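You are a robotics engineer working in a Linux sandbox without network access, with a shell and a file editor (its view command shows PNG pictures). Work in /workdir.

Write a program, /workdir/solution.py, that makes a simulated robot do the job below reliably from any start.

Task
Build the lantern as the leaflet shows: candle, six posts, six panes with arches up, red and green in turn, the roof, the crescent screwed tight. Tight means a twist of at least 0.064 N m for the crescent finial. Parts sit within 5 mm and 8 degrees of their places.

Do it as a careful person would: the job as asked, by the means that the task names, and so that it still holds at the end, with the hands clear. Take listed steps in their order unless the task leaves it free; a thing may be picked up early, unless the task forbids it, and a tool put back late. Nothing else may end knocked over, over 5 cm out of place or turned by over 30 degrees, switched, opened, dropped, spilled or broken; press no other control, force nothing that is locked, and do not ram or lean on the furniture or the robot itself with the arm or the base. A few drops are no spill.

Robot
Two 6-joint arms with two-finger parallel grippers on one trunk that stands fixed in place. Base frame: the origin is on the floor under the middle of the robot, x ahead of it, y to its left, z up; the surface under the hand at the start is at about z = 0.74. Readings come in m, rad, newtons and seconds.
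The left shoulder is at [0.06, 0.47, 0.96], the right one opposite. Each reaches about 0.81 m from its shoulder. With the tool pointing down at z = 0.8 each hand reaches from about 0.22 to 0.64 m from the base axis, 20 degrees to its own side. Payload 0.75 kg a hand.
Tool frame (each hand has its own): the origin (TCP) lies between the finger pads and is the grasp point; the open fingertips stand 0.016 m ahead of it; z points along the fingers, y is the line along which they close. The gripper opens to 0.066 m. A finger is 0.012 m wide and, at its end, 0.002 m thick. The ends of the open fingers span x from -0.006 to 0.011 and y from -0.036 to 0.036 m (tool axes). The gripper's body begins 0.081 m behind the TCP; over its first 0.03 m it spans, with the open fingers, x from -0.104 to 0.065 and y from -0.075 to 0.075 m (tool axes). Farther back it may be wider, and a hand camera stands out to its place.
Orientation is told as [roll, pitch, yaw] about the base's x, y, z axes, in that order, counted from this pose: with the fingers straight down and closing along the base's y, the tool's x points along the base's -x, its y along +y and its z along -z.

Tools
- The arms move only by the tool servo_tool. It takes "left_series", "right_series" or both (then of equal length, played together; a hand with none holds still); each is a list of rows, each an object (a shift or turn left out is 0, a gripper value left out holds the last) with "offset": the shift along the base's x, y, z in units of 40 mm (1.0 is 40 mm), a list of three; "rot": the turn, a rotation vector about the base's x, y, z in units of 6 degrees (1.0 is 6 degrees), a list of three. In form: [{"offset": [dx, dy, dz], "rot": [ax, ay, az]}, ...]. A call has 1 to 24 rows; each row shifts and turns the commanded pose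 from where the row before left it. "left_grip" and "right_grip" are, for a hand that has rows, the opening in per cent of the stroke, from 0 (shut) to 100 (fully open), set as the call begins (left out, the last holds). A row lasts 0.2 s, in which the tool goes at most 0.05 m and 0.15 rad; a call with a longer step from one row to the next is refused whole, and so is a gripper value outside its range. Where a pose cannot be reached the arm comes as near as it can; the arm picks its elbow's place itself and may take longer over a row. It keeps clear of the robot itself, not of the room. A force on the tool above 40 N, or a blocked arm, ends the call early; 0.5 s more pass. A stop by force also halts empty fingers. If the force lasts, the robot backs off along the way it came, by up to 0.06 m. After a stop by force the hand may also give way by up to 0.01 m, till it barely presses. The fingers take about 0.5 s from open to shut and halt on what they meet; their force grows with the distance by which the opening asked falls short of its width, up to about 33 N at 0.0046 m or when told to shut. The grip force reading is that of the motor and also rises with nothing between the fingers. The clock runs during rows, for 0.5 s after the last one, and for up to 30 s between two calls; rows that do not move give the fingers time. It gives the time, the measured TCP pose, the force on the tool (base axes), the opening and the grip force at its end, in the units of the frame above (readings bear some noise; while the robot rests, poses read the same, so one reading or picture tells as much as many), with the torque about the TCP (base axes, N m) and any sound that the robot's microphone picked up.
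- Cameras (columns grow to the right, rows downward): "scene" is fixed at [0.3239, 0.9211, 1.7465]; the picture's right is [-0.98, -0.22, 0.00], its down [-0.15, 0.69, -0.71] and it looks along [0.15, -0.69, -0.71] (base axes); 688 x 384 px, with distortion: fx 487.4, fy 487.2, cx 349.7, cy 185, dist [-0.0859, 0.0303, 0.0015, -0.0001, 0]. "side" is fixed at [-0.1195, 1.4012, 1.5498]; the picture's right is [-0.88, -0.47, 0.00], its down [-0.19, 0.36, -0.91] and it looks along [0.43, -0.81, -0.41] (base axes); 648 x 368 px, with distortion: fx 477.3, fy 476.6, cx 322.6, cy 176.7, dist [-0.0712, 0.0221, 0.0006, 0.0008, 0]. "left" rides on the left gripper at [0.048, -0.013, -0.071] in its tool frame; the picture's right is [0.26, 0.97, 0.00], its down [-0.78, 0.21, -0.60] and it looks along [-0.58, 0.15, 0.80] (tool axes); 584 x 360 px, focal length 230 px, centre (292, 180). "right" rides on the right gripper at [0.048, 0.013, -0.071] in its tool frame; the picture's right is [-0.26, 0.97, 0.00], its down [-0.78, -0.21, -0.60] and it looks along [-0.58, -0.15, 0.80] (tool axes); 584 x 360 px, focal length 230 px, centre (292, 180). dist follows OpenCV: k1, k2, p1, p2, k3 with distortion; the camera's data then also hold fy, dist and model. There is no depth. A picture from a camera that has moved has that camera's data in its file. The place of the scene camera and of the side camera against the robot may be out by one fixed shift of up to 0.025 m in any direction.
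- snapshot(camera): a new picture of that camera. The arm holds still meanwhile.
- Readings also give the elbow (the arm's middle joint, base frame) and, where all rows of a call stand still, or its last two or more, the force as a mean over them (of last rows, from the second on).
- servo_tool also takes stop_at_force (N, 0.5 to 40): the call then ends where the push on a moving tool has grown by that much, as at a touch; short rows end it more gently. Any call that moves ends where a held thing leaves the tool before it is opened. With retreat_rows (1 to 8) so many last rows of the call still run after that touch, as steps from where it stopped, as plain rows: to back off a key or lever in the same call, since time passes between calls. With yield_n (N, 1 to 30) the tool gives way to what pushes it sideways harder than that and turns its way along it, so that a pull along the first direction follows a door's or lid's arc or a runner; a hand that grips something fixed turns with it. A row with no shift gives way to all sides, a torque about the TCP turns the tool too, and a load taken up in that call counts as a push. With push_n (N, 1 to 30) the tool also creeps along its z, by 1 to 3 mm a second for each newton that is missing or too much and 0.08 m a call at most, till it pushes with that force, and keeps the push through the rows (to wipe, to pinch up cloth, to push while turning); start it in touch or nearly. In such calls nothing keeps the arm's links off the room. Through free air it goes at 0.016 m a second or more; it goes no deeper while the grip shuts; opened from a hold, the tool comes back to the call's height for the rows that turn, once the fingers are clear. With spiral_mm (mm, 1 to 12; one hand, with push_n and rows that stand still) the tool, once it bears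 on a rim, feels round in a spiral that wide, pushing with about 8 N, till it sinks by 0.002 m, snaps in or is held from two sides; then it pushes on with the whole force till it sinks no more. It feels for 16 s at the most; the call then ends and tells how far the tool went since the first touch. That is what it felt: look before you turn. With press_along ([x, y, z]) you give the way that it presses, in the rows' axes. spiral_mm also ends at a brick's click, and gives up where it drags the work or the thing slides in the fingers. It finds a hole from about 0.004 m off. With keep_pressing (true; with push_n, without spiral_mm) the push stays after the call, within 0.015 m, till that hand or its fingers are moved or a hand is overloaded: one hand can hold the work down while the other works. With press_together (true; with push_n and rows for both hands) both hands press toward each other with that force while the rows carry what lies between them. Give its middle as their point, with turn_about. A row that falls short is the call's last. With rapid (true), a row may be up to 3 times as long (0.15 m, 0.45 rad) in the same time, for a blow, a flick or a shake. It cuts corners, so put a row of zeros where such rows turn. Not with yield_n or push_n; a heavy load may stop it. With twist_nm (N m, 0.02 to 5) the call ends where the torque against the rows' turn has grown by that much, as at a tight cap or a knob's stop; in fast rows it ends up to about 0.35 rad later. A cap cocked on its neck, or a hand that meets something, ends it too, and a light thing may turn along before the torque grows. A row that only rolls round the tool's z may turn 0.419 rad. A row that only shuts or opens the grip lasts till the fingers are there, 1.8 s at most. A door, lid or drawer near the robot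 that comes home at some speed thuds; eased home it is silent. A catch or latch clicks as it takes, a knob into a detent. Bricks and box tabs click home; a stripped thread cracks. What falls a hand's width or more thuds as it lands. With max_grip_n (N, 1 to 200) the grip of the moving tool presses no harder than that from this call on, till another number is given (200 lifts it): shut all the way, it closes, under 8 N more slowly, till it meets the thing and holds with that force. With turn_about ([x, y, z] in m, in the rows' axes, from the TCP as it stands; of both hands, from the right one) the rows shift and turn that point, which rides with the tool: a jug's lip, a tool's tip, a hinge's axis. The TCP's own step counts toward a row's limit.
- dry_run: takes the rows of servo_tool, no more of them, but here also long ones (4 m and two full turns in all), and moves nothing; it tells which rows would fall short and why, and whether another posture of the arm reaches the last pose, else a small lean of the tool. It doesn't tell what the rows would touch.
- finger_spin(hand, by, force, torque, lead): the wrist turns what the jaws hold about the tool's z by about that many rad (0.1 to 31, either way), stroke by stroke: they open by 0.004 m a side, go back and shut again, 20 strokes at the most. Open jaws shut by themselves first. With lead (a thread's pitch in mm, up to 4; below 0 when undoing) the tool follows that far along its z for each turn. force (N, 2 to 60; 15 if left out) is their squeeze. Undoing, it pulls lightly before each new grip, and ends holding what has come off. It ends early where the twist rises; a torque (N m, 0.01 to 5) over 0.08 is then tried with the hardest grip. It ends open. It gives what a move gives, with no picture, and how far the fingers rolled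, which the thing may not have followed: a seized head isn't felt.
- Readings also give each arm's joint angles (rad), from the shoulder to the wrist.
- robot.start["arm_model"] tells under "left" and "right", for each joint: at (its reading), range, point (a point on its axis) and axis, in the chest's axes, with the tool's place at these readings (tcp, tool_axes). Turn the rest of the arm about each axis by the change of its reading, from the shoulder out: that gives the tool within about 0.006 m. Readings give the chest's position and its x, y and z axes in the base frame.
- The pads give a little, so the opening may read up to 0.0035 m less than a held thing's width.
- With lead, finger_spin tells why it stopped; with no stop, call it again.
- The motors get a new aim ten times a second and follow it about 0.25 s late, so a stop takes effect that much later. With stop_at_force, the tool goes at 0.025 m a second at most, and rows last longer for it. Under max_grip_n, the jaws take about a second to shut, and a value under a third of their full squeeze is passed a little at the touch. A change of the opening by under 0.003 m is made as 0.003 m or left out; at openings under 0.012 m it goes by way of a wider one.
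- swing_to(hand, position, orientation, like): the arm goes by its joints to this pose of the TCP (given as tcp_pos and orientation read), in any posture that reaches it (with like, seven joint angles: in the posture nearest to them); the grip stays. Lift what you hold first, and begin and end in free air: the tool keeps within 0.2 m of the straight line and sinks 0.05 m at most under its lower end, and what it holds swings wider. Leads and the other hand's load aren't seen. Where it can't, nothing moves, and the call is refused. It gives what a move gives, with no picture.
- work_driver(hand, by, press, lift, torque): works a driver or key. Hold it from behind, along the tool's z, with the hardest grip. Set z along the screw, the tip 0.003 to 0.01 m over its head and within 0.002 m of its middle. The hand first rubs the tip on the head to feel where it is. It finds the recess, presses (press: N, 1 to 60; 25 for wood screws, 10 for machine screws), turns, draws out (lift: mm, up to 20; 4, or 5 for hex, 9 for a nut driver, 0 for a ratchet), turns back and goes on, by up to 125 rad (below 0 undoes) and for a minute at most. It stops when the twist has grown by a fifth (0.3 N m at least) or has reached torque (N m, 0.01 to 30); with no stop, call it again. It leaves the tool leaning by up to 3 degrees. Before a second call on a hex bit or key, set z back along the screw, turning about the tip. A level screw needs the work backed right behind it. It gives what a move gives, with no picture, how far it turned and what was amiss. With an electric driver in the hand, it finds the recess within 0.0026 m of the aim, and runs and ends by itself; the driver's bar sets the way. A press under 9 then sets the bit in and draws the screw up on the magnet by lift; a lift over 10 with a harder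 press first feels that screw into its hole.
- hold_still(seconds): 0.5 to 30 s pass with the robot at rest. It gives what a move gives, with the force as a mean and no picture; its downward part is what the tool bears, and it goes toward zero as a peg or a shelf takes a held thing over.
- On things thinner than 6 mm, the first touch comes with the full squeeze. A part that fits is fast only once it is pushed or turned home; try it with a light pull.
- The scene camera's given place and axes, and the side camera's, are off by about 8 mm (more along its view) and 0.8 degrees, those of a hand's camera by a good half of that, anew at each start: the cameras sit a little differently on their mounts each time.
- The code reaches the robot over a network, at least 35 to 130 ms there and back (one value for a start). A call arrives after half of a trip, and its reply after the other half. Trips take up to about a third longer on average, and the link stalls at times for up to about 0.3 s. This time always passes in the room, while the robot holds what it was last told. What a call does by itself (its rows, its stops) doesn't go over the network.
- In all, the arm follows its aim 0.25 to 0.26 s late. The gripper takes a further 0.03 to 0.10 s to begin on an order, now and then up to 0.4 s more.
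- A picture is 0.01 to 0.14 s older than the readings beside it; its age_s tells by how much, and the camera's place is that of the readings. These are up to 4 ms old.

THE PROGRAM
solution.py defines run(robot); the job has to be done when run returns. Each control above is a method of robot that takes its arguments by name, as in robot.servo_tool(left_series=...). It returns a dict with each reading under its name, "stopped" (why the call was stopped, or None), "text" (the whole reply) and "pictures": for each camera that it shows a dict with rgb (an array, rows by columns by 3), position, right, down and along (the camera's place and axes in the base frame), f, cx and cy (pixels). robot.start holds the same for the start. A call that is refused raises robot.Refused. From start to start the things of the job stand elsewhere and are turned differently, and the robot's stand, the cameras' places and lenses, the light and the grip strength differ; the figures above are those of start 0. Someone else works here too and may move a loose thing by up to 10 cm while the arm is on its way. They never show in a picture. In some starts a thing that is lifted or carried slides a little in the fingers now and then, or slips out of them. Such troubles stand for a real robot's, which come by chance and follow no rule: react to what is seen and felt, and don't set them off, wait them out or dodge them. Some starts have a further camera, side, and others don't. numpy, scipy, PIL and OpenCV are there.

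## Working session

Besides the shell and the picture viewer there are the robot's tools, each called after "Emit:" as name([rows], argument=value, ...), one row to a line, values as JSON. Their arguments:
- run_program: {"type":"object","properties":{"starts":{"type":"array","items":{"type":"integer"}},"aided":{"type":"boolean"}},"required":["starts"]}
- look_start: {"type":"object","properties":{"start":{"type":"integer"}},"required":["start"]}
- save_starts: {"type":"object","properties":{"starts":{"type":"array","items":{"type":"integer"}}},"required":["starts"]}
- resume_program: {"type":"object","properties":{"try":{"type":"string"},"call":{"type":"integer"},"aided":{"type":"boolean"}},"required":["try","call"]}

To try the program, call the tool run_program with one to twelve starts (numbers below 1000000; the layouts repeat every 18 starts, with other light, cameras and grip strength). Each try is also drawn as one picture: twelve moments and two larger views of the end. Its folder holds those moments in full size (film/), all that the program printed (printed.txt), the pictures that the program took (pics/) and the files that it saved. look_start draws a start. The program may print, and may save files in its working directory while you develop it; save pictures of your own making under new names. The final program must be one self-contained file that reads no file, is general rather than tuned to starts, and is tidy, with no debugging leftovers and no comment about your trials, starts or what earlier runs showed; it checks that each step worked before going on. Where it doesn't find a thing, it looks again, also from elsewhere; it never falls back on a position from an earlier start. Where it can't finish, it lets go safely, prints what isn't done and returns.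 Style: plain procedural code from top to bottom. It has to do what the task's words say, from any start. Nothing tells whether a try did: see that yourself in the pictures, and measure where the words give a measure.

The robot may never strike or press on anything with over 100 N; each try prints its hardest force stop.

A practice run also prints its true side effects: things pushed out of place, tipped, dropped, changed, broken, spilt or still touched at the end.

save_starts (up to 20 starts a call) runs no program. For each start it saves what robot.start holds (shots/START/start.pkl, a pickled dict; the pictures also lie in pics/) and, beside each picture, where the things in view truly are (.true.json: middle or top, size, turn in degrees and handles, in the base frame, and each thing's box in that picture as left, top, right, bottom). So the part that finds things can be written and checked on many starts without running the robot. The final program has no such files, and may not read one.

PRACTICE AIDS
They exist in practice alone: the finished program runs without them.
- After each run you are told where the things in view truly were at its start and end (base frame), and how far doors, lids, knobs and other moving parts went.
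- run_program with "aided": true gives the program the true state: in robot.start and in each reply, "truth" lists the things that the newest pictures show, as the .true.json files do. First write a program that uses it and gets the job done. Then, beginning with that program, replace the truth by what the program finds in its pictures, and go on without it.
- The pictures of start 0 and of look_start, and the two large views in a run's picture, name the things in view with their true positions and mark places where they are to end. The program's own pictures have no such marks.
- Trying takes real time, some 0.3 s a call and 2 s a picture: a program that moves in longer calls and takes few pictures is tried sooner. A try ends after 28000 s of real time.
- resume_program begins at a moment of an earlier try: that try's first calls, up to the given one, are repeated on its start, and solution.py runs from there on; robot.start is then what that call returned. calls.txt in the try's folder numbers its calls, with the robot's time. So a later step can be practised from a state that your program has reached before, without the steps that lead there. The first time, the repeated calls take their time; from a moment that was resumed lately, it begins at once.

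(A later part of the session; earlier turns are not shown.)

```bash
cd /workdir; cat src/90_run* dev/hooks.py dev/full.py dev/e18.py dev/ed.py dev/ls.sh dev/sj.py; ls dev
```

```text
# ---------------------------------------------------------------- the job


def recover():
    """After trouble: finds out what the hands still hold, and lets go of what they should not."""
    for hand, arm in ARMS.items():
        name = held_by(hand)
        arm.palm = "palm"
        with suppress(Trouble):
            relax(hand)
            if name == "base":
                leave_base(hand)
            elif name:
                set_grip(hand, 0)
                slacken(name, 0.002)
                if arm.opening < 0.0007:
                    note("LOST", name)
                    attach(name, None)
            elif arm.opening < 0.04:
                let_go(hand, arm.opening)


def attempt(step, *arguments):
    """Does a step, and tries it again after trouble."""
    for remaining in (3, 2, 1, 0):
        try:
            return step(*arguments)
        except Trouble as trouble:
            note("TROUBLE", step.__name__, trouble)
            if not remaining:
                raise
            recover()


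def farthest_first(seats, hand):
    return sorted(range(6), key=lambda index: -length((where("base") @ seats(index))[:3, 3] - SHOULDER[hand]))


def build():
    for hand in HANDS:
        swing(hand, PARKED[hand])
    survey()
    checkpoint("survey")
    attempt(install, "candle", shift(z=BASE_FLOOR))
    checkpoint("candle")
    attempt(move_base)
    checkpoint("base")
    for index in farthest_first(socket_pose, "left"):
        attempt(install, "post", socket_pose(index))
    checkpoint("posts")
    first = farthest_first(socket_pose, "right")[0]
    for step, kind in zip((-1, 0, 1, -2, -3, 2), 3 * ("red pane", "green pane")):
        attempt(install, kind, slot_pose(first + step))
    checkpoint("panes")
    attempt(install, "roof", ROOF_SEAT)
    checkpoint("roof")
    attempt(start_thread)
    checkpoint("started")
    attempt(tighten)
    checkpoint("tight")
    attempt(straighten_roof)


def run(robot):
    connect(robot)
    SEATS.clear()
    build()
    for hand in HANDS:
        ARMS[hand].palm = "palm"
    for hand in HANDS:
        park(hand)
# ======== development hooks
import pickle as _pk, time as _tm, json as _js, glob as _gl, os as _os, traceback as _tb
np.set_printoptions(precision=2,suppress=True,linewidth=200)
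_LOG=open('log.txt','a'); _N=[0]; _CALL=[0]; _T0=_tm.time()
def log(*a): print(f"[{LINK.reply['time_s']:6.1f} c{_CALL[0]}]",*a,file=_LOG,flush=True)
def _state(): return dict(FRAMES=FRAMES,ARMS=ARMS,cov=BELIEF.cov,outline=BELIEF.mat_outline,SEATS=SEATS)
def _restore(s):
    FRAMES.clear(); FRAMES.update(s['FRAMES']); ARMS.clear(); ARMS.update(s['ARMS']); BELIEF.cov=s['cov']
    [vars(f).__setitem__('sighting',(0,0)) for f in FRAMES.values()]; [vars(a).setdefault('palm','palm') for a in ARMS.values()]; BELIEF.mat_outline=s.get('outline'); SEATS.update(s.get('SEATS',{}))
_new_shot=new_shot
def new_shot(hand,picture):
    s=_new_shot(hand,picture); _N[0]+=1; s.n=_N[0]; _os.makedirs('s',exist_ok=True)
    st=_state(); st['cov']=st['cov'].astype(np.float64)
    _pk.dump(dict(hand=hand,pic={k:v for k,v in picture.items() if k!='rgb'},png=cv2.imencode('.png',picture['rgb'])[1],state=st,t=LINK.reply['time_s'],call=_CALL[0]),open(f's/{s.n}.pkl','wb'))
    return s
class _Rb:
    def __init__(s,rb): s._rb=rb; s.start=rb.start; s.Refused=rb.Refused; s.truth=rb.start.get('truth')
    def __getattr__(s,k):
        f=getattr(s._rb,k)
        def g(**a):
            r=f(**a); _CALL[0]+=1
            if r.get('truth'): s.truth=r['truth']
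            if r.get('stopped'): log('STOPPED',k,r['stopped'])
            snd=[l for l in str(r.get('text')).split('\n') if 'sound' in l.lower() or 'heard' in l.lower()]
            if snd: log('SOUND',snd)
            return r
        return g
def mm(v): return (np.asarray(v)*1e3).round(2)
def checkpoint(tag): _pk.dump(dict(_state(),call=_CALL[0],n=_N[0]),open(f'cp_{tag}.pkl','wb')); log('CHECKPOINT',tag,'call',_CALL[0])
def resume(robot,path):
    LINK.robot=_Rb(robot); LINK.lenses=_pk.load(open("/workdir/dev/lenses.pkl","rb")); reset_belief(); s=_pk.load(open(path,'rb')); _restore(s); _CALL[0]=s['call']; take_readings(robot.start)
def start_no(): return int(_os.getcwd().split('start')[-1].split('_')[0])
KIND={'lantern base':'base','battery candle':'candle','brass post':'post','red pane':'red pane','green pane':'green pane','lantern roof':'roof','crescent finial':'crescent'}
def truth_list(s):
    L=[]
    for f in _gl.glob(f'/workdir/shots/{s%18}/pics/*.true.json'):
        for t in _js.load(open(f))['things']:
            if t['name'] in KIND and not any(length(np.array(t['centre'])-u['centre'])<.004 for u in L): L.append(t)
    return L
def from_truth(L,sig=1.):
    M=inverse(FRAMES['mat'].local); G=lambda n:[t for t in L if t['name'].endswith(n)]
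    for n,k in (('base','base'),('roof','roof'),('candle','candle')):
        t=G(n)[0]; add_frame(k,'mat',M@shift(*t['centre'][:2],.752)@spin(Z,np.radians(t['yaw'])),spread((.001*sig,.001*sig,.0001),(.001,.001,.01*sig)),k)
    for n,k,PL in (('post','post rack',POST_PLACES),('pane','pane rack',PANE_PLACES)):
        c=np.mean([t['centre'] for t in G(n)],0); yaw=np.radians(np.median([t['yaw'] for t in G(n)])+90)
        T=shift(c[0],c[1],.752)@spin(Z,wrap(yaw,np.pi)); add_frame(k,'mat',M@T,spread((.002*sig,.002*sig,.0001),(.001,.001,.01*sig)),k)
        for i,p in enumerate(PL):
            t=min(G(n),key=lambda t:length((T@p)[:2,3]-t['centre'][:2]))
            add_frame(f'{n} {i}',k,p,spread((.0005,.0005,.0002),(.025,.01 if n=='pane' else .025,.02)),KIND[t['name']])
    t=G('finial')[0]; c=np.array(t['centre'])
    if t['tilt']<20: add_frame('crescent','mat',M@shift(c[0],c[1],.752)@spin(Z,np.radians(t['yaw'])),spread((.002,.002,.0001),(.002,.002,.03)),'crescent')
    else:
        add_frame('crescent','mat',M@pose(c)@spin(Z,np.radians(t['yaw']))@spin(X,np.radians(t['tilt']))@shift(z=-.0285),spread(.002,.03),'crescent')

_run=None
def guarded(f):
    def g(robot):
        try: f(robot)
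        except Exception: log(_tb.format_exc()); print('FAILED',_tb.format_exc().strip().split('\n')[-1])
    return g
def note(*a): log(*[np.round(x,2) if isinstance(x,(float,np.floating)) else x for x in a])
def log_fit(shot,name,fit,moved):
    log('  shot',shot.n,shot.hand,name,'none' if fit is None else f"{'' if merit(fit)>=GOOD_FIT else 'X'}{fit.quality:.2f}/{len(fit.trust)}/s{fit.surprise:.1f}{' MOVED' if moved else ''}")
_servo=servo
def servo(hand,rows,opening=None,**o):
    try: _servo(hand,rows,opening,**o)
    finally: print(_CALL[0],hand,len(rows),*np.r_[ARMS[hand].joints,ARMS[hand].aim,ARMS[hand].sag,ARMS[hand].opening,LINK.reply[hand+'_ft_force']].round(4),file=_SV,flush=True)
_SV=open('servo.txt','a')
def truth_note(tag,kinds=None):
    L=LINK.robot.truth
    if not L: return
    L=L['things'] if isinstance(L,dict) else L
    b=[t for t in L if t['name']=='lantern base']
    if not b: return
    b=b[0]; out=[]
    for t in L:
        d=np.array(t['centre'])-b['centre']
        if t is not b and t['name'] in KIND and length(d[:2])<.09 and (kinds is None or KIND[t['name']] in kinds):
            out.append(f"{KIND[t['name']][:3]} r{length(d[:2])*1e3:.0f} z{t['centre'][2]*1e3:.0f} t{t['tilt']}"+(f" y{(t['yaw']-b['yaw']+30)%60-30:.0f}" if 'roof' in t['name'] else ''))
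    log('TRUTH',tag,b['centre'][:2],'; '.join(out))
_is_seated=is_seated
def is_seated(name,support,seat): truth_note(name,[FRAMES[name].kind]); return _is_seated(name,support,seat)
_run=run
def run(robot): _run(_Rb(robot))
run=guarded(run)
def bench(name,seat,side,lean):
    hand=FRAMES[name].parent; foot=FRAMES[name].local[:3,3]; T=[]
    E=lambda a,h,l=lean: tool_for(name,'base',on_edge(seat,side,a,h,l))
    def rec(t=''): o=mm(off_seat(name,'base',seat)); T.append(f"{t}{o[1]*side:.1f}/{o[2]:.1f}"); return o[2]*1e-3
    move_straight(hand,E(.014,.036)); hover(name,'base',on_edge(seat,side,.0105,.027,lean),.001); rec('H'); c=_CALL[0]
    for a,h in ((.009,.021),(.008,.0172),(.005,.0168))+(((.003,.016),) if lean else ((-.0015,.0162),)):
        settle(hand,E(a,h),foot,.0012); rec()
    T.append(f"({_CALL[0]-c}) x{mm(off_seat(name,'base',seat))[0]:.1f}")
    if lean:
        for a,h in ((.002,.011),(-.001,.01),(-.004,.0095)):
            push_to(hand,E(a,h),.012); z=rec('c')
            if z<.0115: break
        for a,h,l in ((-.003,.008,lean/2),(-.0025,.007,0))[lean<.1:]:
            if z>.0105: push_to(hand,E(a,h,l)); z=rec('u')
    else:
        watch(hand,name,'base'); rec('L'); line_up(hand,E(-.0015,.016),FRAMES[name].local[:3,3],.0003,3); rec('l')
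        push_to(hand,E(-.0015,.009),.02); z=rec('c')
    n=0
    for a,h in ((.0025,.009),(-.0025,.009),(.004,.008),(-.004,.008),(.006,.007),(-.006,.007)):
        if z<.0115: break
        push_to(hand,E(a-.0015,h,0),.012); z=rec('d'); n+=1
    if z<.0115: push_to(hand,E(-.0015,.003,0)); z=rec('f')
    slacken(name,.001); look(OTHER[hand],'base',name); look(hand,'base',name); o=mm(off_seat(name,'base',seat))
    log('BENCH',lean,hand[0],f'e{ARMS[hand].joints[2]:.1f} s{side:.0f}','OK' if o[2]<8 and abs(o[1])<2.5 else 'BAD',n,' '.join(T),'=>',o)
    relax(hand); move_straight(hand,shift(z=.03-o[2]*1e-3)@where(hand),.04); slacken(name,.001)
def run(robot):
    connect(_Rb(robot)); SEATS.clear()
    for hand in HANDS: swing(hand,PARKED[hand])
    survey(); attempt(install,'candle',shift(z=BASE_FLOOR)); attempt(move_base); checkpoint('base'); names=spare_parts('red pane')
    first=farthest_first(socket_pose,'right')[0]
    for k,step in enumerate((-1,0,1,2,3,4)):
      try:
        name,goal=get_hold(names,[where('base')@slot_pose(first+step)]); names=[name]
        hand,goal=FRAMES[name].parent,inverse(where('base'))@goal; outside=np.sign(goal[:3,1]@goal[:3,3])
        side=min((outside,-outside),key=lambda side:.4*(side!=outside)+strain(joints_for(hand,tool_for(name,'base',on_edge(goal,side,.014,.036)))))
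        for r in range(3):
            bring_over(name,'base',on_edge(goal,side,.032,.04)); bench(name,goal,side,(0,.07,.2)[(k+r)%3])
      except Trouble as e: log('TROUBLE',e); recover()
run=guarded(run)
def sub(p,*pairs):
    import glob
    p=glob.glob('/workdir/src/'+p+'*.py')[0] if p[0].isdigit() else p
    s=open(p).read()
    for a,b in zip(pairs[::2],pairs[1::2]):
        assert s.count(a)==1,(p,a,s.count(a)); s=s.replace(a,b)
    open(p,'w').write(s)
def redef(p,name,new):
    """replace a top-level function"""
    import glob,re
    p=glob.glob('/workdir/src/'+p+'*.py')[0]; s=open(p).read()
    m=re.search(r'^def '+name+r'\(.*?(?=^\S|\Z)',s[:],re.S|re.M); a=m.start()
    m2=re.search(r'^[^\s)]',s[a+4:].split('\n',1)[1],re.M); b=len(s) if m2 is None else a+4+len(s[a+4:].split('\n',1)[0])+1+m2.start()
    open(p,'w').write(s[:a]+(new.strip('\n')+'\n\n\n' if new.strip() else '')+s[b:])
#!/bin/bash
# ls.sh run [pattern-to-drop]
grep -v "^\[.*\]   shot" /workdir/runs/$1/log.txt | sed 's/np.float64//g; s/  */ /g' | grep -v "${2:-zzzz}" | cut -c1-${W:-170}
"""sj.py run first last : joints from the servo log, in mrad"""
import sys,numpy as np
np.set_printoptions(linewidth=200,suppress=True)
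run,a,b=sys.argv[1],int(sys.argv[2]),int(sys.argv[3]); last={}
for l in open(f'/workdir/runs/{run}/servo.txt'):
    w=l.split(); v=np.array(w[3:],float)
    if a<=int(w[0])<=b and w[1] in last and (len(sys.argv)<5 or w[1][0]==sys.argv[4]):
        f=lambda x:' '.join(f'{y*1e3:5.0f}' for y in x)
        print(w[0],w[1][0],f'{w[2]:>2}','dq',f(v[:5]-last[w[1]][:5]),'| daim',f(v[6:11]-last[w[1]][6:11]),'| lag',f(v[6:11]-v[:5]),'| sag',f(v[13:15]),'q6 %.2f w%.0f'%(v[5],v[18]*1e3))
    last[w[1]]=v
__pycache__
build.py
c1.py
c2.py
c3.py
c4.py
c5.py
c6.py
dry.py
dryall.sh
e1.py
e10.py
e11.py
e12.py
e13.py
e14.py
e15.py
e16.py
e17.py
e18.py
e2.py
e3.py
e4.py
e5.py
e6.py
e7.py
e8.py
e9.py
ed.py
ex.py
exh.py
full.py
hooks.py
kin.py
lenses.pkl
lib.py
ls.sh
panes.py
plot.py
replay.py
setd.py
shape.py
shapefit.py
sheet.py
show.py
sj.py
sv.py
sw.py
t1.py
t10.py
t11.py
t12.py
t13.py
t14.py
t15.py
t16.py
t17.py
t18.py
t19.py
t2.py
t20.py
t21.py
t22.py
t23.py
t24.py
t25.py
t26.py
t27.py
t28.py
t29.py
t3.py
t30.py
t31.py
t32.py
t33.py
t34.py
t35.py
t36.py
t37.py
t38.py
t4.py
t5.py
t6.py
t7.py
t8.py
tail.py
tw.py
vis.py
why.py
zoom.py
```

```bash
cd /workdir; for r in runs/038*; do echo $r; grep BENCH $r/log.txt | grep "BENCH 0 " | cut -c1-220; done; grep -l "does not go" runs/038*/log.txt
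```

```text
runs/038_start83
[ 260.1 c179] BENCH 0 l e1.8 s-1 OK 0 H11.9/26.5 11.1/20.6 10.4/16.8 5.9/16.8 -0.1/15.7 (6) x0.6 L-0.1/16.1 l0.1/17.3 c-0.3/10.3 f-0.5/4.1 => [-0.41  0.37  3.99]
[ 419.8 c317] BENCH 0 l e2.0 s-1 BAD 6 H11.8/26.6 11.0/21.3 9.3/17.6 6.3/16.7 0.7/16.2 (7) x0.7 L0.8/16.1 l-0.8/15.1 c-4.1/14.8 d-4.0/14.8 d-4.9/14.5 d-1.6/14.7 d-6.4/14.7 d-1.3/14.5 d-8.7/14.4 => [-1.37  8.89 15.12]
[ 473.4 c369] BENCH 0 l e1.7 s1 OK 0 H13.2/23.9 10.6/21.7 10.5/17.6 7.1/16.2 -0.4/15.8 (7) x-0.0 L-0.5/16.0 l-0.8/16.0 c-0.5/8.4 f-0.3/4.0 => [-0.01 -0.32  3.55]
[ 537.7 c425] BENCH 0 l e2.1 s1 OK 0 H13.0/25.5 10.2/22.6 9.1/17.4 5.6/17.5 -1.1/16.2 (9) x0.4 L-1.2/16.6 l-0.9/17.1 c-0.2/9.9 f-0.3/3.2 => [0.   0.08 2.52]
[ 677.1 c554] BENCH 0 l e1.7 s1 OK 0 H12.8/24.9 9.7/21.0 9.9/16.8 6.6/17.5 0.7/15.7 (4) x0.0 L0.5/15.9 l-0.1/16.3 c0.5/10.4 f0.2/4.6 => [-0.23  0.09  4.37]
[ 735.3 c607] BENCH 0 l e0.9 s-1 OK 0 H12.2/27.3 11.1/20.7 9.5/17.2 6.3/17.1 0.0/16.2 (6) x0.9 L-0.1/16.7 l-0.2/19.7 c-0.7/7.5 f-0.7/0.8 => [0.75 0.63 0.2 ]
runs/038_start85
[ 225.1 c152] BENCH 0 l e1.5 s-1 OK 0 H11.9/27.8 10.2/20.3 9.1/17.3 6.3/16.7 -1.5/17.5 (10) x-0.4 L-1.6/17.2 l-0.2/16.1 c-0.1/9.6 f0.0/3.2 => [-0.8   0.15  3.53]
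[ 350.1 c277] BENCH 0 l e1.8 s-1 OK 0 H11.9/27.1 10.3/21.2 8.7/17.1 5.8/16.7 0.2/16.5 (6) x0.9 L0.3/16.4 l0.0/17.7 c-0.8/10.4 f-0.1/4.4 => [0.09 0.04 4.44]
[ 410.0 c329] BENCH 0 l e1.6 s1 OK 0 H11.1/28.7 10.6/20.6 9.4/17.4 5.8/17.2 0.9/16.3 (7) x0.2 L0.6/16.1 l-1.4/15.6 c-1.3/9.3 f-0.7/3.5 => [ 0.45 -0.66  3.23]
[ 462.6 c376] BENCH 0 l e1.8 s1 OK 0 H11.8/27.0 10.2/21.5 9.4/17.6 6.9/16.8 0.2/16.0 (5) x0.8 L-0.2/16.0 l-0.3/14.7 c-0.9/9.2 f0.3/3.3 => [-0.6   0.33  3.08]
[ 607.0 c513] BENCH 0 l e1.4 s1 OK 0 H12.6/26.5 10.4/21.7 9.3/17.3 6.1/17.2 -0.1/16.0 (9) x0.1 L-0.1/16.0 l-0.1/16.0 c0.8/9.3 f0.5/5.0 => [-0.52  0.41  4.91]
[ 659.8 c564] BENCH 0 l e0.9 s-1 OK 0 H11.4/27.4 10.7/21.4 10.2/17.7 7.2/17.3 1.9/16.9 (7) x-0.3 L1.8/16.8 l-0.1/18.6 c0.2/9.9 f-0.2/1.9 => [-0.29  0.18  1.44]
runs/038_start89
[ 296.8 c195] BENCH 0 l e1.3 s1 OK 3 H12.4/27.3 9.9/19.6 7.7/14.5 6.7/16.4 0.8/15.9 (9) x0.5 L0.9/15.8 l0.1/15.9 c1.3/14.5 d2.9/14.7 d-1.3/12.4 d0.2/8.4 f-0.2/2.7 => [-0.45 -0.23  2.6 ]
[ 438.4 c331] BENCH 0 l e1.6 s1 OK 0 H12.3/26.5 11.1/21.4 8.4/17.5 6.8/16.9 1.0/15.9 (8) x0.4 L1.1/16.3 l-0.2/16.1 c0.6/9.8 f-0.0/5.4 => [ 0.89 -0.07  5.56]
[ 517.9 c390] BENCH 0 l e1.4 s-1 OK 4 H12.4/28.3 9.6/20.9 9.1/18.3 6.3/16.8 0.1/16.3 (9) x1.1 L0.0/16.5 l0.3/16.6 c-4.2/14.5 d-1.8/14.7 d-4.9/14.4 d1.1/12.3 d-2.7/7.6 f-0.8/3.8 => [-0.08  0.88  3.22]
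[ 594.7 c449] BENCH 0 l e1.6 s-1 OK 4 H11.6/26.6 10.6/20.2 9.4/16.9 6.8/17.0 0.6/15.3 (6) x-0.1 L0.7/15.1 l-0.8/15.7 c-2.1/14.6 d-2.0/14.7 d-2.7/14.6 d-1.4/14.8 d-1.1/10.2 f-0.9/5.8 => [0.06 1.03 5.82]
[ 747.8 c597] BENCH 0 l e1.3 s-1 OK 0 H10.6/26.0 8.5/20.6 8.8/17.0 7.4/16.5 0.1/16.2 (8) x-0.0 L0.0/16.2 l-0.3/16.7 c-1.1/10.0 f-0.3/5.0 => [-0.23  0.43  4.98]
[ 873.3 c694] BENCH 0 r e1.2 s1 OK 0 H11.3/27.7 10.3/20.9 8.8/16.8 6.5/16.1 -1.5/16.4 (6) x0.6 L-1.3/16.6 l0.9/17.9 c1.6/10.1 f1.0/4.6 => [-0.52  0.84  3.98]
runs/038_start90
[ 211.9 c139] BENCH 0 l e1.4 s-1 OK 0 H11.9/22.3 9.1/21.0 9.6/17.8 5.8/16.8 0.4/15.1 (8) x-0.1 L0.6/15.5 l-0.4/16.2 c0.0/10.2 f0.1/3.1 => [ 0.06 -0.04  2.8 ]
[ 358.8 c281] BENCH 0 l e1.7 s-1 OK 0 H11.7/25.6 9.7/19.9 10.8/17.3 6.7/16.8 -0.2/15.4 (10) x0.2 L-0.4/15.8 l0.4/16.0 c0.3/9.9 f0.6/4.2 => [ 0.82 -0.66  4.3 ]
[ 413.9 c336] BENCH 0 l e1.6 s1 OK 0 H11.6/27.0 10.0/21.7 10.8/15.2 7.0/17.0 -0.4/16.2 (11) x-0.0 L-0.6/16.4 l-0.9/16.4 c0.7/9.0 f0.3/2.8 => [0.74 0.24 2.74]
[ 476.4 c394] BENCH 0 l e1.6 s1 OK 0 H12.9/28.0 10.6/21.0 9.4/17.3 6.1/16.2 0.2/15.3 (6) x-0.3 L0.2/15.4 l0.4/15.1 c-0.2/10.6 f0.2/6.5 => [-0.65  0.19  6.56]
[ 616.2 c537] BENCH 0 l e1.2 s1 OK 0 H12.2/27.6 10.9/21.1 9.7/15.9 9.3/18.8 -0.1/17.0 (8) x-0.4 L-0.2/16.9 l-0.1/17.9 c-0.2/9.3 f-0.1/3.1 => [-0.39 -0.1   2.92]
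runs/038_start91
[ 244.6 c182] BENCH 0 l e1.8 s-1 OK 0 H11.3/28.1 11.1/18.6 11.2/16.1 5.9/16.9 -0.5/15.9 (9) x-0.0 L-0.8/16.1 l0.4/15.9 c0.3/9.4 f-0.3/3.3 => [0.99 0.15 3.06]
[ 382.0 c315] BENCH 0 l e1.7 s-1 OK 0 H11.1/27.4 11.0/21.2 10.2/18.0 6.8/17.3 0.1/15.9 (7) x0.6 L0.3/15.8 l-0.9/16.2 c-0.1/10.3 f0.0/4.2 => [-0.16 -0.05  4.06]
[ 449.8 c376] BENCH 0 l e1.9 s1 OK 0 H11.7/25.6 11.6/21.2 9.9/17.5 5.5/17.5 0.8/17.1 (7) x0.2 L1.0/17.1 l-0.2/17.4 c-1.1/7.8 f-1.5/3.7 => [-0.26 -1.48  3.65]
[ 514.3 c433] BENCH 0 l e1.7 s1 OK 0 H12.8/27.7 9.9/20.8 9.3/17.2 7.0/15.8 0.1/16.0 (9) x0.2 L-0.0/16.1 l0.5/17.9 c0.1/9.8 f0.3/4.7 => [-0.81  0.22  4.22]
[ 644.4 c566] BENCH 0 l e1.1 s1 OK 0 H12.3/31.0 11.3/21.2 9.3/17.6 6.0/17.4 0.8/15.7 (6) x0.6 L0.7/15.4 l0.5/16.5 c-0.6/7.7 f0.1/1.5 => [ 0.89 -0.23  1.52]
[ 700.4 c618] BENCH 0 l e1.4 s-1 OK 0 H11.7/27.0 10.8/21.2 9.1/16.5 6.7/17.3 0.2/16.6 (7) x0.7 L0.1/16.6 l-0.1/16.8 c-0.2/9.0 f0.4/3.4 => [-0.35 -0.21  3.14]
runs/038_start95
[ 275.2 c181] BENCH 0 l e1.6 s-1 OK 0 H12.6/23.9 9.7/20.8 9.1/17.2 5.6/16.9 -2.2/15.0 (10) x-0.2 L-2.1/14.8 l-0.6/14.9 c0.8/11.1 f0.0/4.6 => [ 0.61 -0.28  4.39]
[ 447.6 c332] BENCH 0 l e1.8 s-1 OK 6 H11.9/23.7 10.7/20.8 9.2/16.7 6.3/17.8 0.8/16.0 (6) x0.2 L0.7/16.6 l-0.6/17.3 c-3.2/14.2 d-2.4/13.9 d-4.2/13.9 d-0.4/13.7 d-6.0/13.8 d2.2/12.5 d-1.9/7.2 f-1.2/4.0 => [0.87 0.75 4.68]
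[ 497.9 c380] BENCH 0 l e1.7 s1 OK 0 H11.3/28.4 10.7/20.4 10.2/17.4 7.3/16.4 -0.4/15.1 (5) x-0.2 L-0.3/15.3 l-0.7/15.2 c-0.2/10.5 f0.3/4.7 => [-0.55  0.43  4.06]
[ 563.9 c439] BENCH 0 l e1.8 s1 OK 0 H10.7/25.8 11.1/21.5 10.0/18.7 7.5/17.2 0.0/16.2 (10) x-1.2 L-0.2/16.4 l-1.1/17.4 c-0.7/9.0 f-1.2/3.3 => [ 0.89 -0.81  2.8 ]
[ 730.1 c585] BENCH 0 l e1.4 s1 OK 0 H11.4/27.7 11.2/20.4 9.8/17.3 7.0/15.9 0.0/17.0 (10) x-0.3 L-0.3/16.8 l-0.8/15.9 c-1.2/9.2 f-0.7/3.7 => [ 0.89 -0.5   3.73]
[ 789.2 c640] BENCH 0 l e1.1 s-1 OK 0 H11.7/27.0 10.7/20.7 10.2/17.5 6.7/17.6 -1.1/15.1 (9) x0.4 L-1.2/14.8 l0.0/15.0 c0.4/9.2 f-0.1/4.6 => [-0.09  0.15  3.86]
runs/038_start98
[ 218.8 c143] BENCH 0 l e1.5 s-1 OK 0 H11.9/25.7 11.5/21.1 9.8/18.0 6.1/17.6 0.8/16.8 (6) x-0.1 L1.0/17.2 l0.3/18.4 c0.7/9.7 f0.2/4.5 => [ 0.34 -0.07  4.51]
[ 367.5 c288] BENCH 0 l e1.7 s-1 BAD 6 H11.6/27.3 10.8/20.1 8.9/16.9 6.4/18.8 0.3/15.7 (8) x-0.4 L0.7/15.9 l-0.9/16.0 c-3.6/14.7 d-2.0/14.4 d-3.6/14.8 d-0.7/14.7 d-4.5/14.6 d-0.6/14.3 d-5.9/14.6 => [-0.84  5.77 14.57]
[ 429.7 c340] BENCH 0 l e1.6 s1 BAD 6 H11.8/27.9 9.8/20.9 10.4/17.2 7.0/17.0 0.9/15.5 (6) x0.4 L0.4/15.5 l0.0/15.9 c-4.6/15.1 d-2.9/15.1 d-5.1/14.8 d-1.4/14.9 d-5.1/14.6 d-0.9/14.5 d-8.0/14.5 => [-0.7  -7.9  14.84]
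[ 492.1 c399] BENCH 0 l e1.7 s1 OK 0 H12.1/24.5 10.2/20.4 8.9/15.8 7.0/16.6 -1.1/15.9 (10) x0.6 L-1.1/16.0 l0.2/16.0 c0.5/9.2 f-0.3/4.7 => [-0.97 -0.29  4.49]
[ 637.3 c540] BENCH 0 l e1.2 s1 OK 0 H12.0/26.4 10.7/19.5 9.5/16.5 6.9/16.2 1.0/16.8 (9) x0.1 L0.8/17.0 l-1.6/18.0 c0.9/9.7 f1.0/3.8 => [-1.17  1.    3.64]
[ 693.7 c594] BENCH 0 l e0.9 s-1 OK 0 H12.4/28.7 10.8/21.4 11.1/16.4 7.1/16.0 0.6/16.5 (8) x-0.4 L0.7/16.5 l-0.7/16.8 c-1.3/6.6 f-0.9/1.5 => [0.31 0.66 0.96]
runs/038_start83/log.txt
runs/038_start91/log.txt
```

```bash
cd /workdir; python3 dev/sj.py 038_start83 300 315 l; echo; python3 dev/sj.py 038_start98 272 285 l; echo;  python3 dev/sj.py 038_start98 322 336 l; echo; python3 dev/sj.py 038_start89 376 388 l; echo; python3 dev/sj.py 038_start95 316 328 l; for s in 83 91; do grep -B14 -A12 "does not go" runs/038_start$s/log.txt | grep -v "  shot" | cut -c1-150; done
```

```text
300 l  2 dq    -3    12     1    28    -9 | daim    -3    12     0    18   -13 | lag    -4     1   -17    -9     4 | sag     6   -10 q6 -1.44 w2
301 l  2 dq    -6     6    -4   -20     7 | daim    -6     6    -7   -13    12 | lag    -4     2   -21    -2     9 | sag     6   -10 q6 -1.42 w2
302 l  2 dq    -3     1    -3    21    -2 | daim     0    -0    -4    13    -7 | lag    -2     1   -22   -10     3 | sag     6   -14 q6 -1.45 w2
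303 l  2 dq   -12    11   -18   -13    14 | daim   -13    13   -19   -17    17 | lag    -3     3   -23   -13     6 | sag     6   -16 q6 -1.44 w2
306 l  2 dq    -1     2    -4    -7     0 | daim     6    -0     0     0   -11 | lag     4     1   -19    -7    -5 | sag     7   -17 q6 -1.44 w2
307 l  2 dq     2     3    -3    -3    -1 | daim     1     0     0    -2     4 | lag     4    -3   -16    -6    -0 | sag     7   -17 q6 -1.44 w2
308 l  2 dq     2    -1     1    -6    -2 | daim     1     0     0    -3     7 | lag     3    -2   -17    -2     9 | sag     7   -17 q6 -1.43 w2
309 l  3 dq    -3     5     2    32   -13 | daim    -5    17    17    35   -23 | lag     1    10    -2     1    -2 | sag     7   -17 q6 -1.47 w2
310 l  2 dq     2    -2     5    10    -9 | daim     9    -4     7     3    -4 | lag     8     7    -0    -7     3 | sag     7   -17 q6 -1.47 w2
311 l  4 dq    -6     6    -9    -1    13 | daim   -14     9   -26   -10    15 | lag    -1    10   -17   -16     5 | sag     7   -17 q6 -1.48 w2
312 l  4 dq     8    -9    13     4   -12 | daim    17   -41    31    16   -20 | lag     8   -22     1    -4    -3 | sag     7   -17 q6 -1.47 w2
313 l  5 dq   -10    13   -21   -12    17 | daim   -20    45   -35   -13    21 | lag    -2    11   -13    -5     1 | sag     7   -17 q6 -1.47 w2
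314 l  6 dq    11   -14    27    26   -23 | daim    24   -46    41    19   -26 | lag    11   -21     1   -12    -2 | sag     7   -17 q6 -1.49 w2
315 l  6 dq   -17    20   -34   -21    31 | daim   -28    52   -46   -17    28 | lag     1    11   -10    -9    -5 | sag     7   -17 q6 -1.48 w2

272 l  2 dq     1    -6     0    -3    -6 | daim     5   -38     0    -2    -9 | lag     1   -40   -10     4    -5 | sag    -1    -4 q6 -1.20 w2
273 l  2 dq    -0     1    -4     0     8 | daim     0    38     0     0     7 | lag     1    -3    -6     4    -6 | sag     1    -4 q6 -1.20 w2
274 l  2 dq    -9    21   -23    -0     7 | daim   -13    17   -23     0     5 | lag    -4    -7    -6     4    -8 | sag     3    -4 q6 -1.20 w2
277 l  2 dq    -4     1    -3     1     3 | daim    -2     0     0     0     0 | lag    -2    -8    -3     3   -11 | sag    -0    -1 q6 -1.21 w2
278 l  2 dq     0     0    -0    -1    -1 | daim     4     0     0     0     5 | lag     2    -8    -3     4    -5 | sag    -0    -1 q6 -1.21 w2
279 l  2 dq     0     0    -0     0     0 | daim     1     0     0     0     1 | lag     2    -9    -3     4    -4 | sag    -0    -1 q6 -1.21 w2
280 l  3 dq     3    -2    11     9   -29 | daim     2    10    22    10   -30 | lag     2     3     8     5    -6 | sag    -0    -1 q6 -1.22 w2
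281 l  3 dq     3    -6    10     1    -7 | daim     4   -41     9    -5    -5 | lag     3   -33     7     0    -4 | sag    -0    -1 q6 -1.22 w2
282 l  4 dq    -4     6   -12    -0     9 | daim   -11    47   -30    -0    15 | lag    -4     8   -11    -0     2 | sag    -0    -1 q6 -1.22 w2
283 l  4 dq     6    -8    13    -3    -8 | daim    14   -48    37     1   -21 | lag     3   -32    12     3   -11 | sag    -0    -1 q6 -1.22 w2
284 l  5 dq    -7    10   -15     3     8 | daim   -16    53   -41     1    21 | lag    -5    11   -14     1     2 | sag    -0    -1 q6 -1.22 w2
285 l  6 dq     8   -14    26     3   -21 | daim    19   -56    49     3   -27 | lag     5   -30    10     0    -4 | sag    -0    -1 q6 -1.23 w2

322 l  2 dq    -0    14     0    -2   -21 | daim    -0    13    14    -5   -26 | lag     6    -6     7   -11    -3 | sag     4    -8 q6 1.56 w2
323 l  2 dq     6    -2     7    -6     2 | daim     1   -40     7    -2     0 | lag     1   -44     7    -7    -5 | sag     1    -1 q6 1.56 w2
324 l  2 dq    -4     4     7    -1   -12 | daim    -7    44     1     0    -7 | lag    -2    -4     1    -6    -0 | sag    -1     1 q6 1.57 w2
325 l  2 dq     0    11   -13     4     6 | daim     5    12   -30     7    13 | lag     3    -3   -16    -3     6 | sag     2    -4 q6 1.56 w2
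326 l  2 dq     1     2    -8     2     4 | daim     1     1    -5     0     1 | lag     3    -3   -13    -5     3 | sag     3    -9 q6 1.56 w2
327 l  2 dq     5    21   -29    -1    11 | daim     3    19   -29     0     8 | lag     1    -5   -13    -4    -0 | sag     3    -8 q6 1.56 w2
330 l  2 dq     0     2    -4     1    -4 | daim    -5     0     0     0    -7 | lag    -3    -7   -10    -5    -3 | sag     2    -8 q6 1.56 w2
331 l  2 dq    -2     1    -3     4    10 | daim    -0     0     0     0    12 | lag    -2    -8    -7    -9    -2 | sag     2    -8 q6 1.56 w2
332 l  3 dq     2    -0     7   -16   -24 | daim    -1     9    22    -8   -31 | lag    -4     2     8    -1    -9 | sag     2    -8 q6 1.57 w2
333 l  3 dq    -2    -9    13     1    -9 | daim    -1   -44    12     4    -5 | lag    -3   -34     6     2    -4 | sag     2    -8 q6 1.57 w2
334 l  4 dq     1    15   -24     3    18 | daim     6    51   -36     1    16 | lag     1     2    -6     0    -7 | sag     2    -8 q6 1.57 w2
335 l  4 dq    -2   -15    23     1   -12 | daim    -7   -54    44    -1   -21 | lag    -3   -37    15    -2   -15 | sag     2    -8 q6 1.57 w2
336 l  5 dq     2    16   -25     1    13 | daim     7    60   -51     2    22 | lag     2     7   -10    -1    -6 | sag     2    -8 q6 1.56 w2

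376 l  2 dq    -0    17   -29    -1    11 | daim     0    22   -36     3    17 | lag    -3     2   -27     0    12 | sag     4   -13 q6 1.79 w2
377 l  2 dq    -1     4    -6     0     2 | daim     0     4    -6     2     2 | lag    -2     2   -27     2    12 | sag     8   -19 q6 1.79 w2
380 l  2 dq     0     2    -4     0     2 | daim     2    -0     0    -0    -0 | lag     0    -1   -22     2    10 | sag     9   -21 q6 1.79 w2
381 l  2 dq     1    -1     0     4     3 | daim     0     0     0     0     4 | lag    -0     0   -23    -3    11 | sag     9   -21 q6 1.79 w2
382 l  2 dq    -3     2    -4     0     2 | daim    -6     0     0     0    -8 | lag    -4    -2   -19    -3     0 | sag     9   -21 q6 1.78 w2
383 l  3 dq     3     3     4   -10   -20 | daim     6    10    22    -8   -23 | lag    -0     5    -1    -1    -3 | sag     9   -21 q6 1.79 w2
384 l  3 dq     2    -9    17    -4    -7 | daim     0   -48    14     0    -5 | lag    -2   -34    -3     2    -1 | sag     9   -21 q6 1.80 w2
385 l  4 dq    -2    16   -28     3    16 | daim    -4    56   -41     6    17 | lag    -4     6   -16     5     0 | sag     9   -21 q6 1.79 w2
386 l  4 dq    -3   -18    37     6   -20 | daim     5   -59    50    -1   -22 | lag     3   -35    -3    -2    -2 | sag     9   -21 q6 1.80 w2
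387 l  5 dq     2    33   -41    -1    20 | daim    -5    66   -58    -5    24 | lag    -3    -3   -20    -5     1 | sag     9   -21 q6 1.78 w2
388 l  3 dq     0    -3    20    -3   -16 | daim     4   -46    40    -1   -26 | lag     1   -45    -0    -4    -8 | sag     9   -21 q6 1.80 w2

316 l  2 dq    -2     1    -9    -4     8 | daim    -2    -0    -5     0     4 | lag    -2   -10    -4    10    -6 | sag    -5    -2 q6 -1.25 w2
317 l  2 dq   -12    12   -10     9     1 | daim   -11    15   -18    -2     7 | lag    -1    -7   -12    -1     0 | sag    -5     1 q6 -1.26 w2
320 l  2 dq    -1     1    -3    -1     2 | daim     0    -1     1     0   -10 | lag     0    -8    -8     0   -12 | sag    -2    -5 q6 -1.26 w2
321 l  2 dq     1    -1     0    -3    -3 | daim     4     0     0     0     2 | lag     3    -8    -8     3    -8 | sag    -2    -5 q6 -1.26 w2
322 l  2 dq    -0    -0     0     2    -2 | daim     1     0     0    -3     0 | lag     4    -8    -8    -2    -6 | sag    -2    -5 q6 -1.26 w2
323 l  4 dq    -0     7     2     2   -14 | daim    -4    18    13    12   -14 | lag    -0     4     3     8    -6 | sag    -2    -5 q6 -1.27 w2
324 l  3 dq     2    -4     8     6   -10 | daim     8   -39     8     0    -4 | lag     6   -32     3     2    -1 | sag    -2    -5 q6 -1.27 w2
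325 l  4 dq    -3     8   -14    -0    12 | daim   -12    44   -29    -2    15 | lag    -3     4   -12     1     3 | sag    -2    -5 q6 -1.28 w2
326 l  4 dq     2   -10    16     4    -7 | daim    15   -45    35     3   -20 | lag     9   -32     6     0   -10 | sag    -2    -5 q6 -1.27 w2
327 l  5 dq    -7    15   -25    -2    12 | daim   -17    50   -39    -6    20 | lag    -1     3    -7    -4    -2 | sag    -2    -5 q6 -1.27 w2
328 l  6 dq    14   -20    37     4   -25 | daim    20   -52    46    10   -26 | lag     5   -30     2     2    -3 | sag    -2    -5 q6 -1.27 w2
[ 100.0 c58] hover candle [-0.04 -0.08 10.8 ]
[ 101.2 c59]   down [1.12 2.   6.26] [1.5, -2.1, 5.3]
[ 102.3 c60]   down [1.48 1.78 6.08] [-10.4, 7.5, 4.8]
[ 108.5 c67] hover candle [-0.75 -0.04 11.43]
[ 109.7 c68]   down [2.21 3.09 5.26] [12.7, -10.6, 6.3]
[ 110.8 c69]   down [2.29 2.93 5.36] [-8.1, 7.1, 4.3]
[ 112.0 c70] TROUBLE install the candle does not go into its seat
[ 115.0 c73] endings candle {'left': [0.69, 0.75, 0.82], 'right': []}
[ 115.0 c73] install candle left [-0.69  0.95  1.04  0.18  0.52 -0.26]
[ 122.3 c82] hover candle [ 0.53  0.14 12.97]
[ 123.5 c83]   down [0.58 1.2  4.08] [0.7, -2.4, 5.8]
[ 127.5 c80] hover candle [-0.15  0.16 11.28]
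[ 128.6 c81]   down [ 1.74 -0.17  5.23] [-13.0, 9.1, 4.3]
[ 129.6 c82]   down [ 2.   -0.25  4.64] [-2.1, 1.2, 7.0]
[ 134.2 c88] hover candle [ 0.15 -0.24 11.15]
[ 135.4 c89]   down [ 0.66 -0.06  5.64] [-13.3, 9.9, 4.5]
[ 136.3 c90]   down [1.28 0.03 5.2 ] [-0.6, 1.8, 7.8]
[ 137.5 c91] TROUBLE install the candle does not go into its seat
[ 140.2 c94] endings candle {'left': [0.08, 0.24, 0.28], 'right': []}
[ 140.2 c94] install candle left [-0.67  0.84  1.14  0.07  0.89 -0.1 ]
[ 145.8 c102] hover candle [-0.01  0.39 10.07]
[ 146.9 c103]   down [0.29 0.42 4.88] [-12.3, 9.8, 5.9]
```

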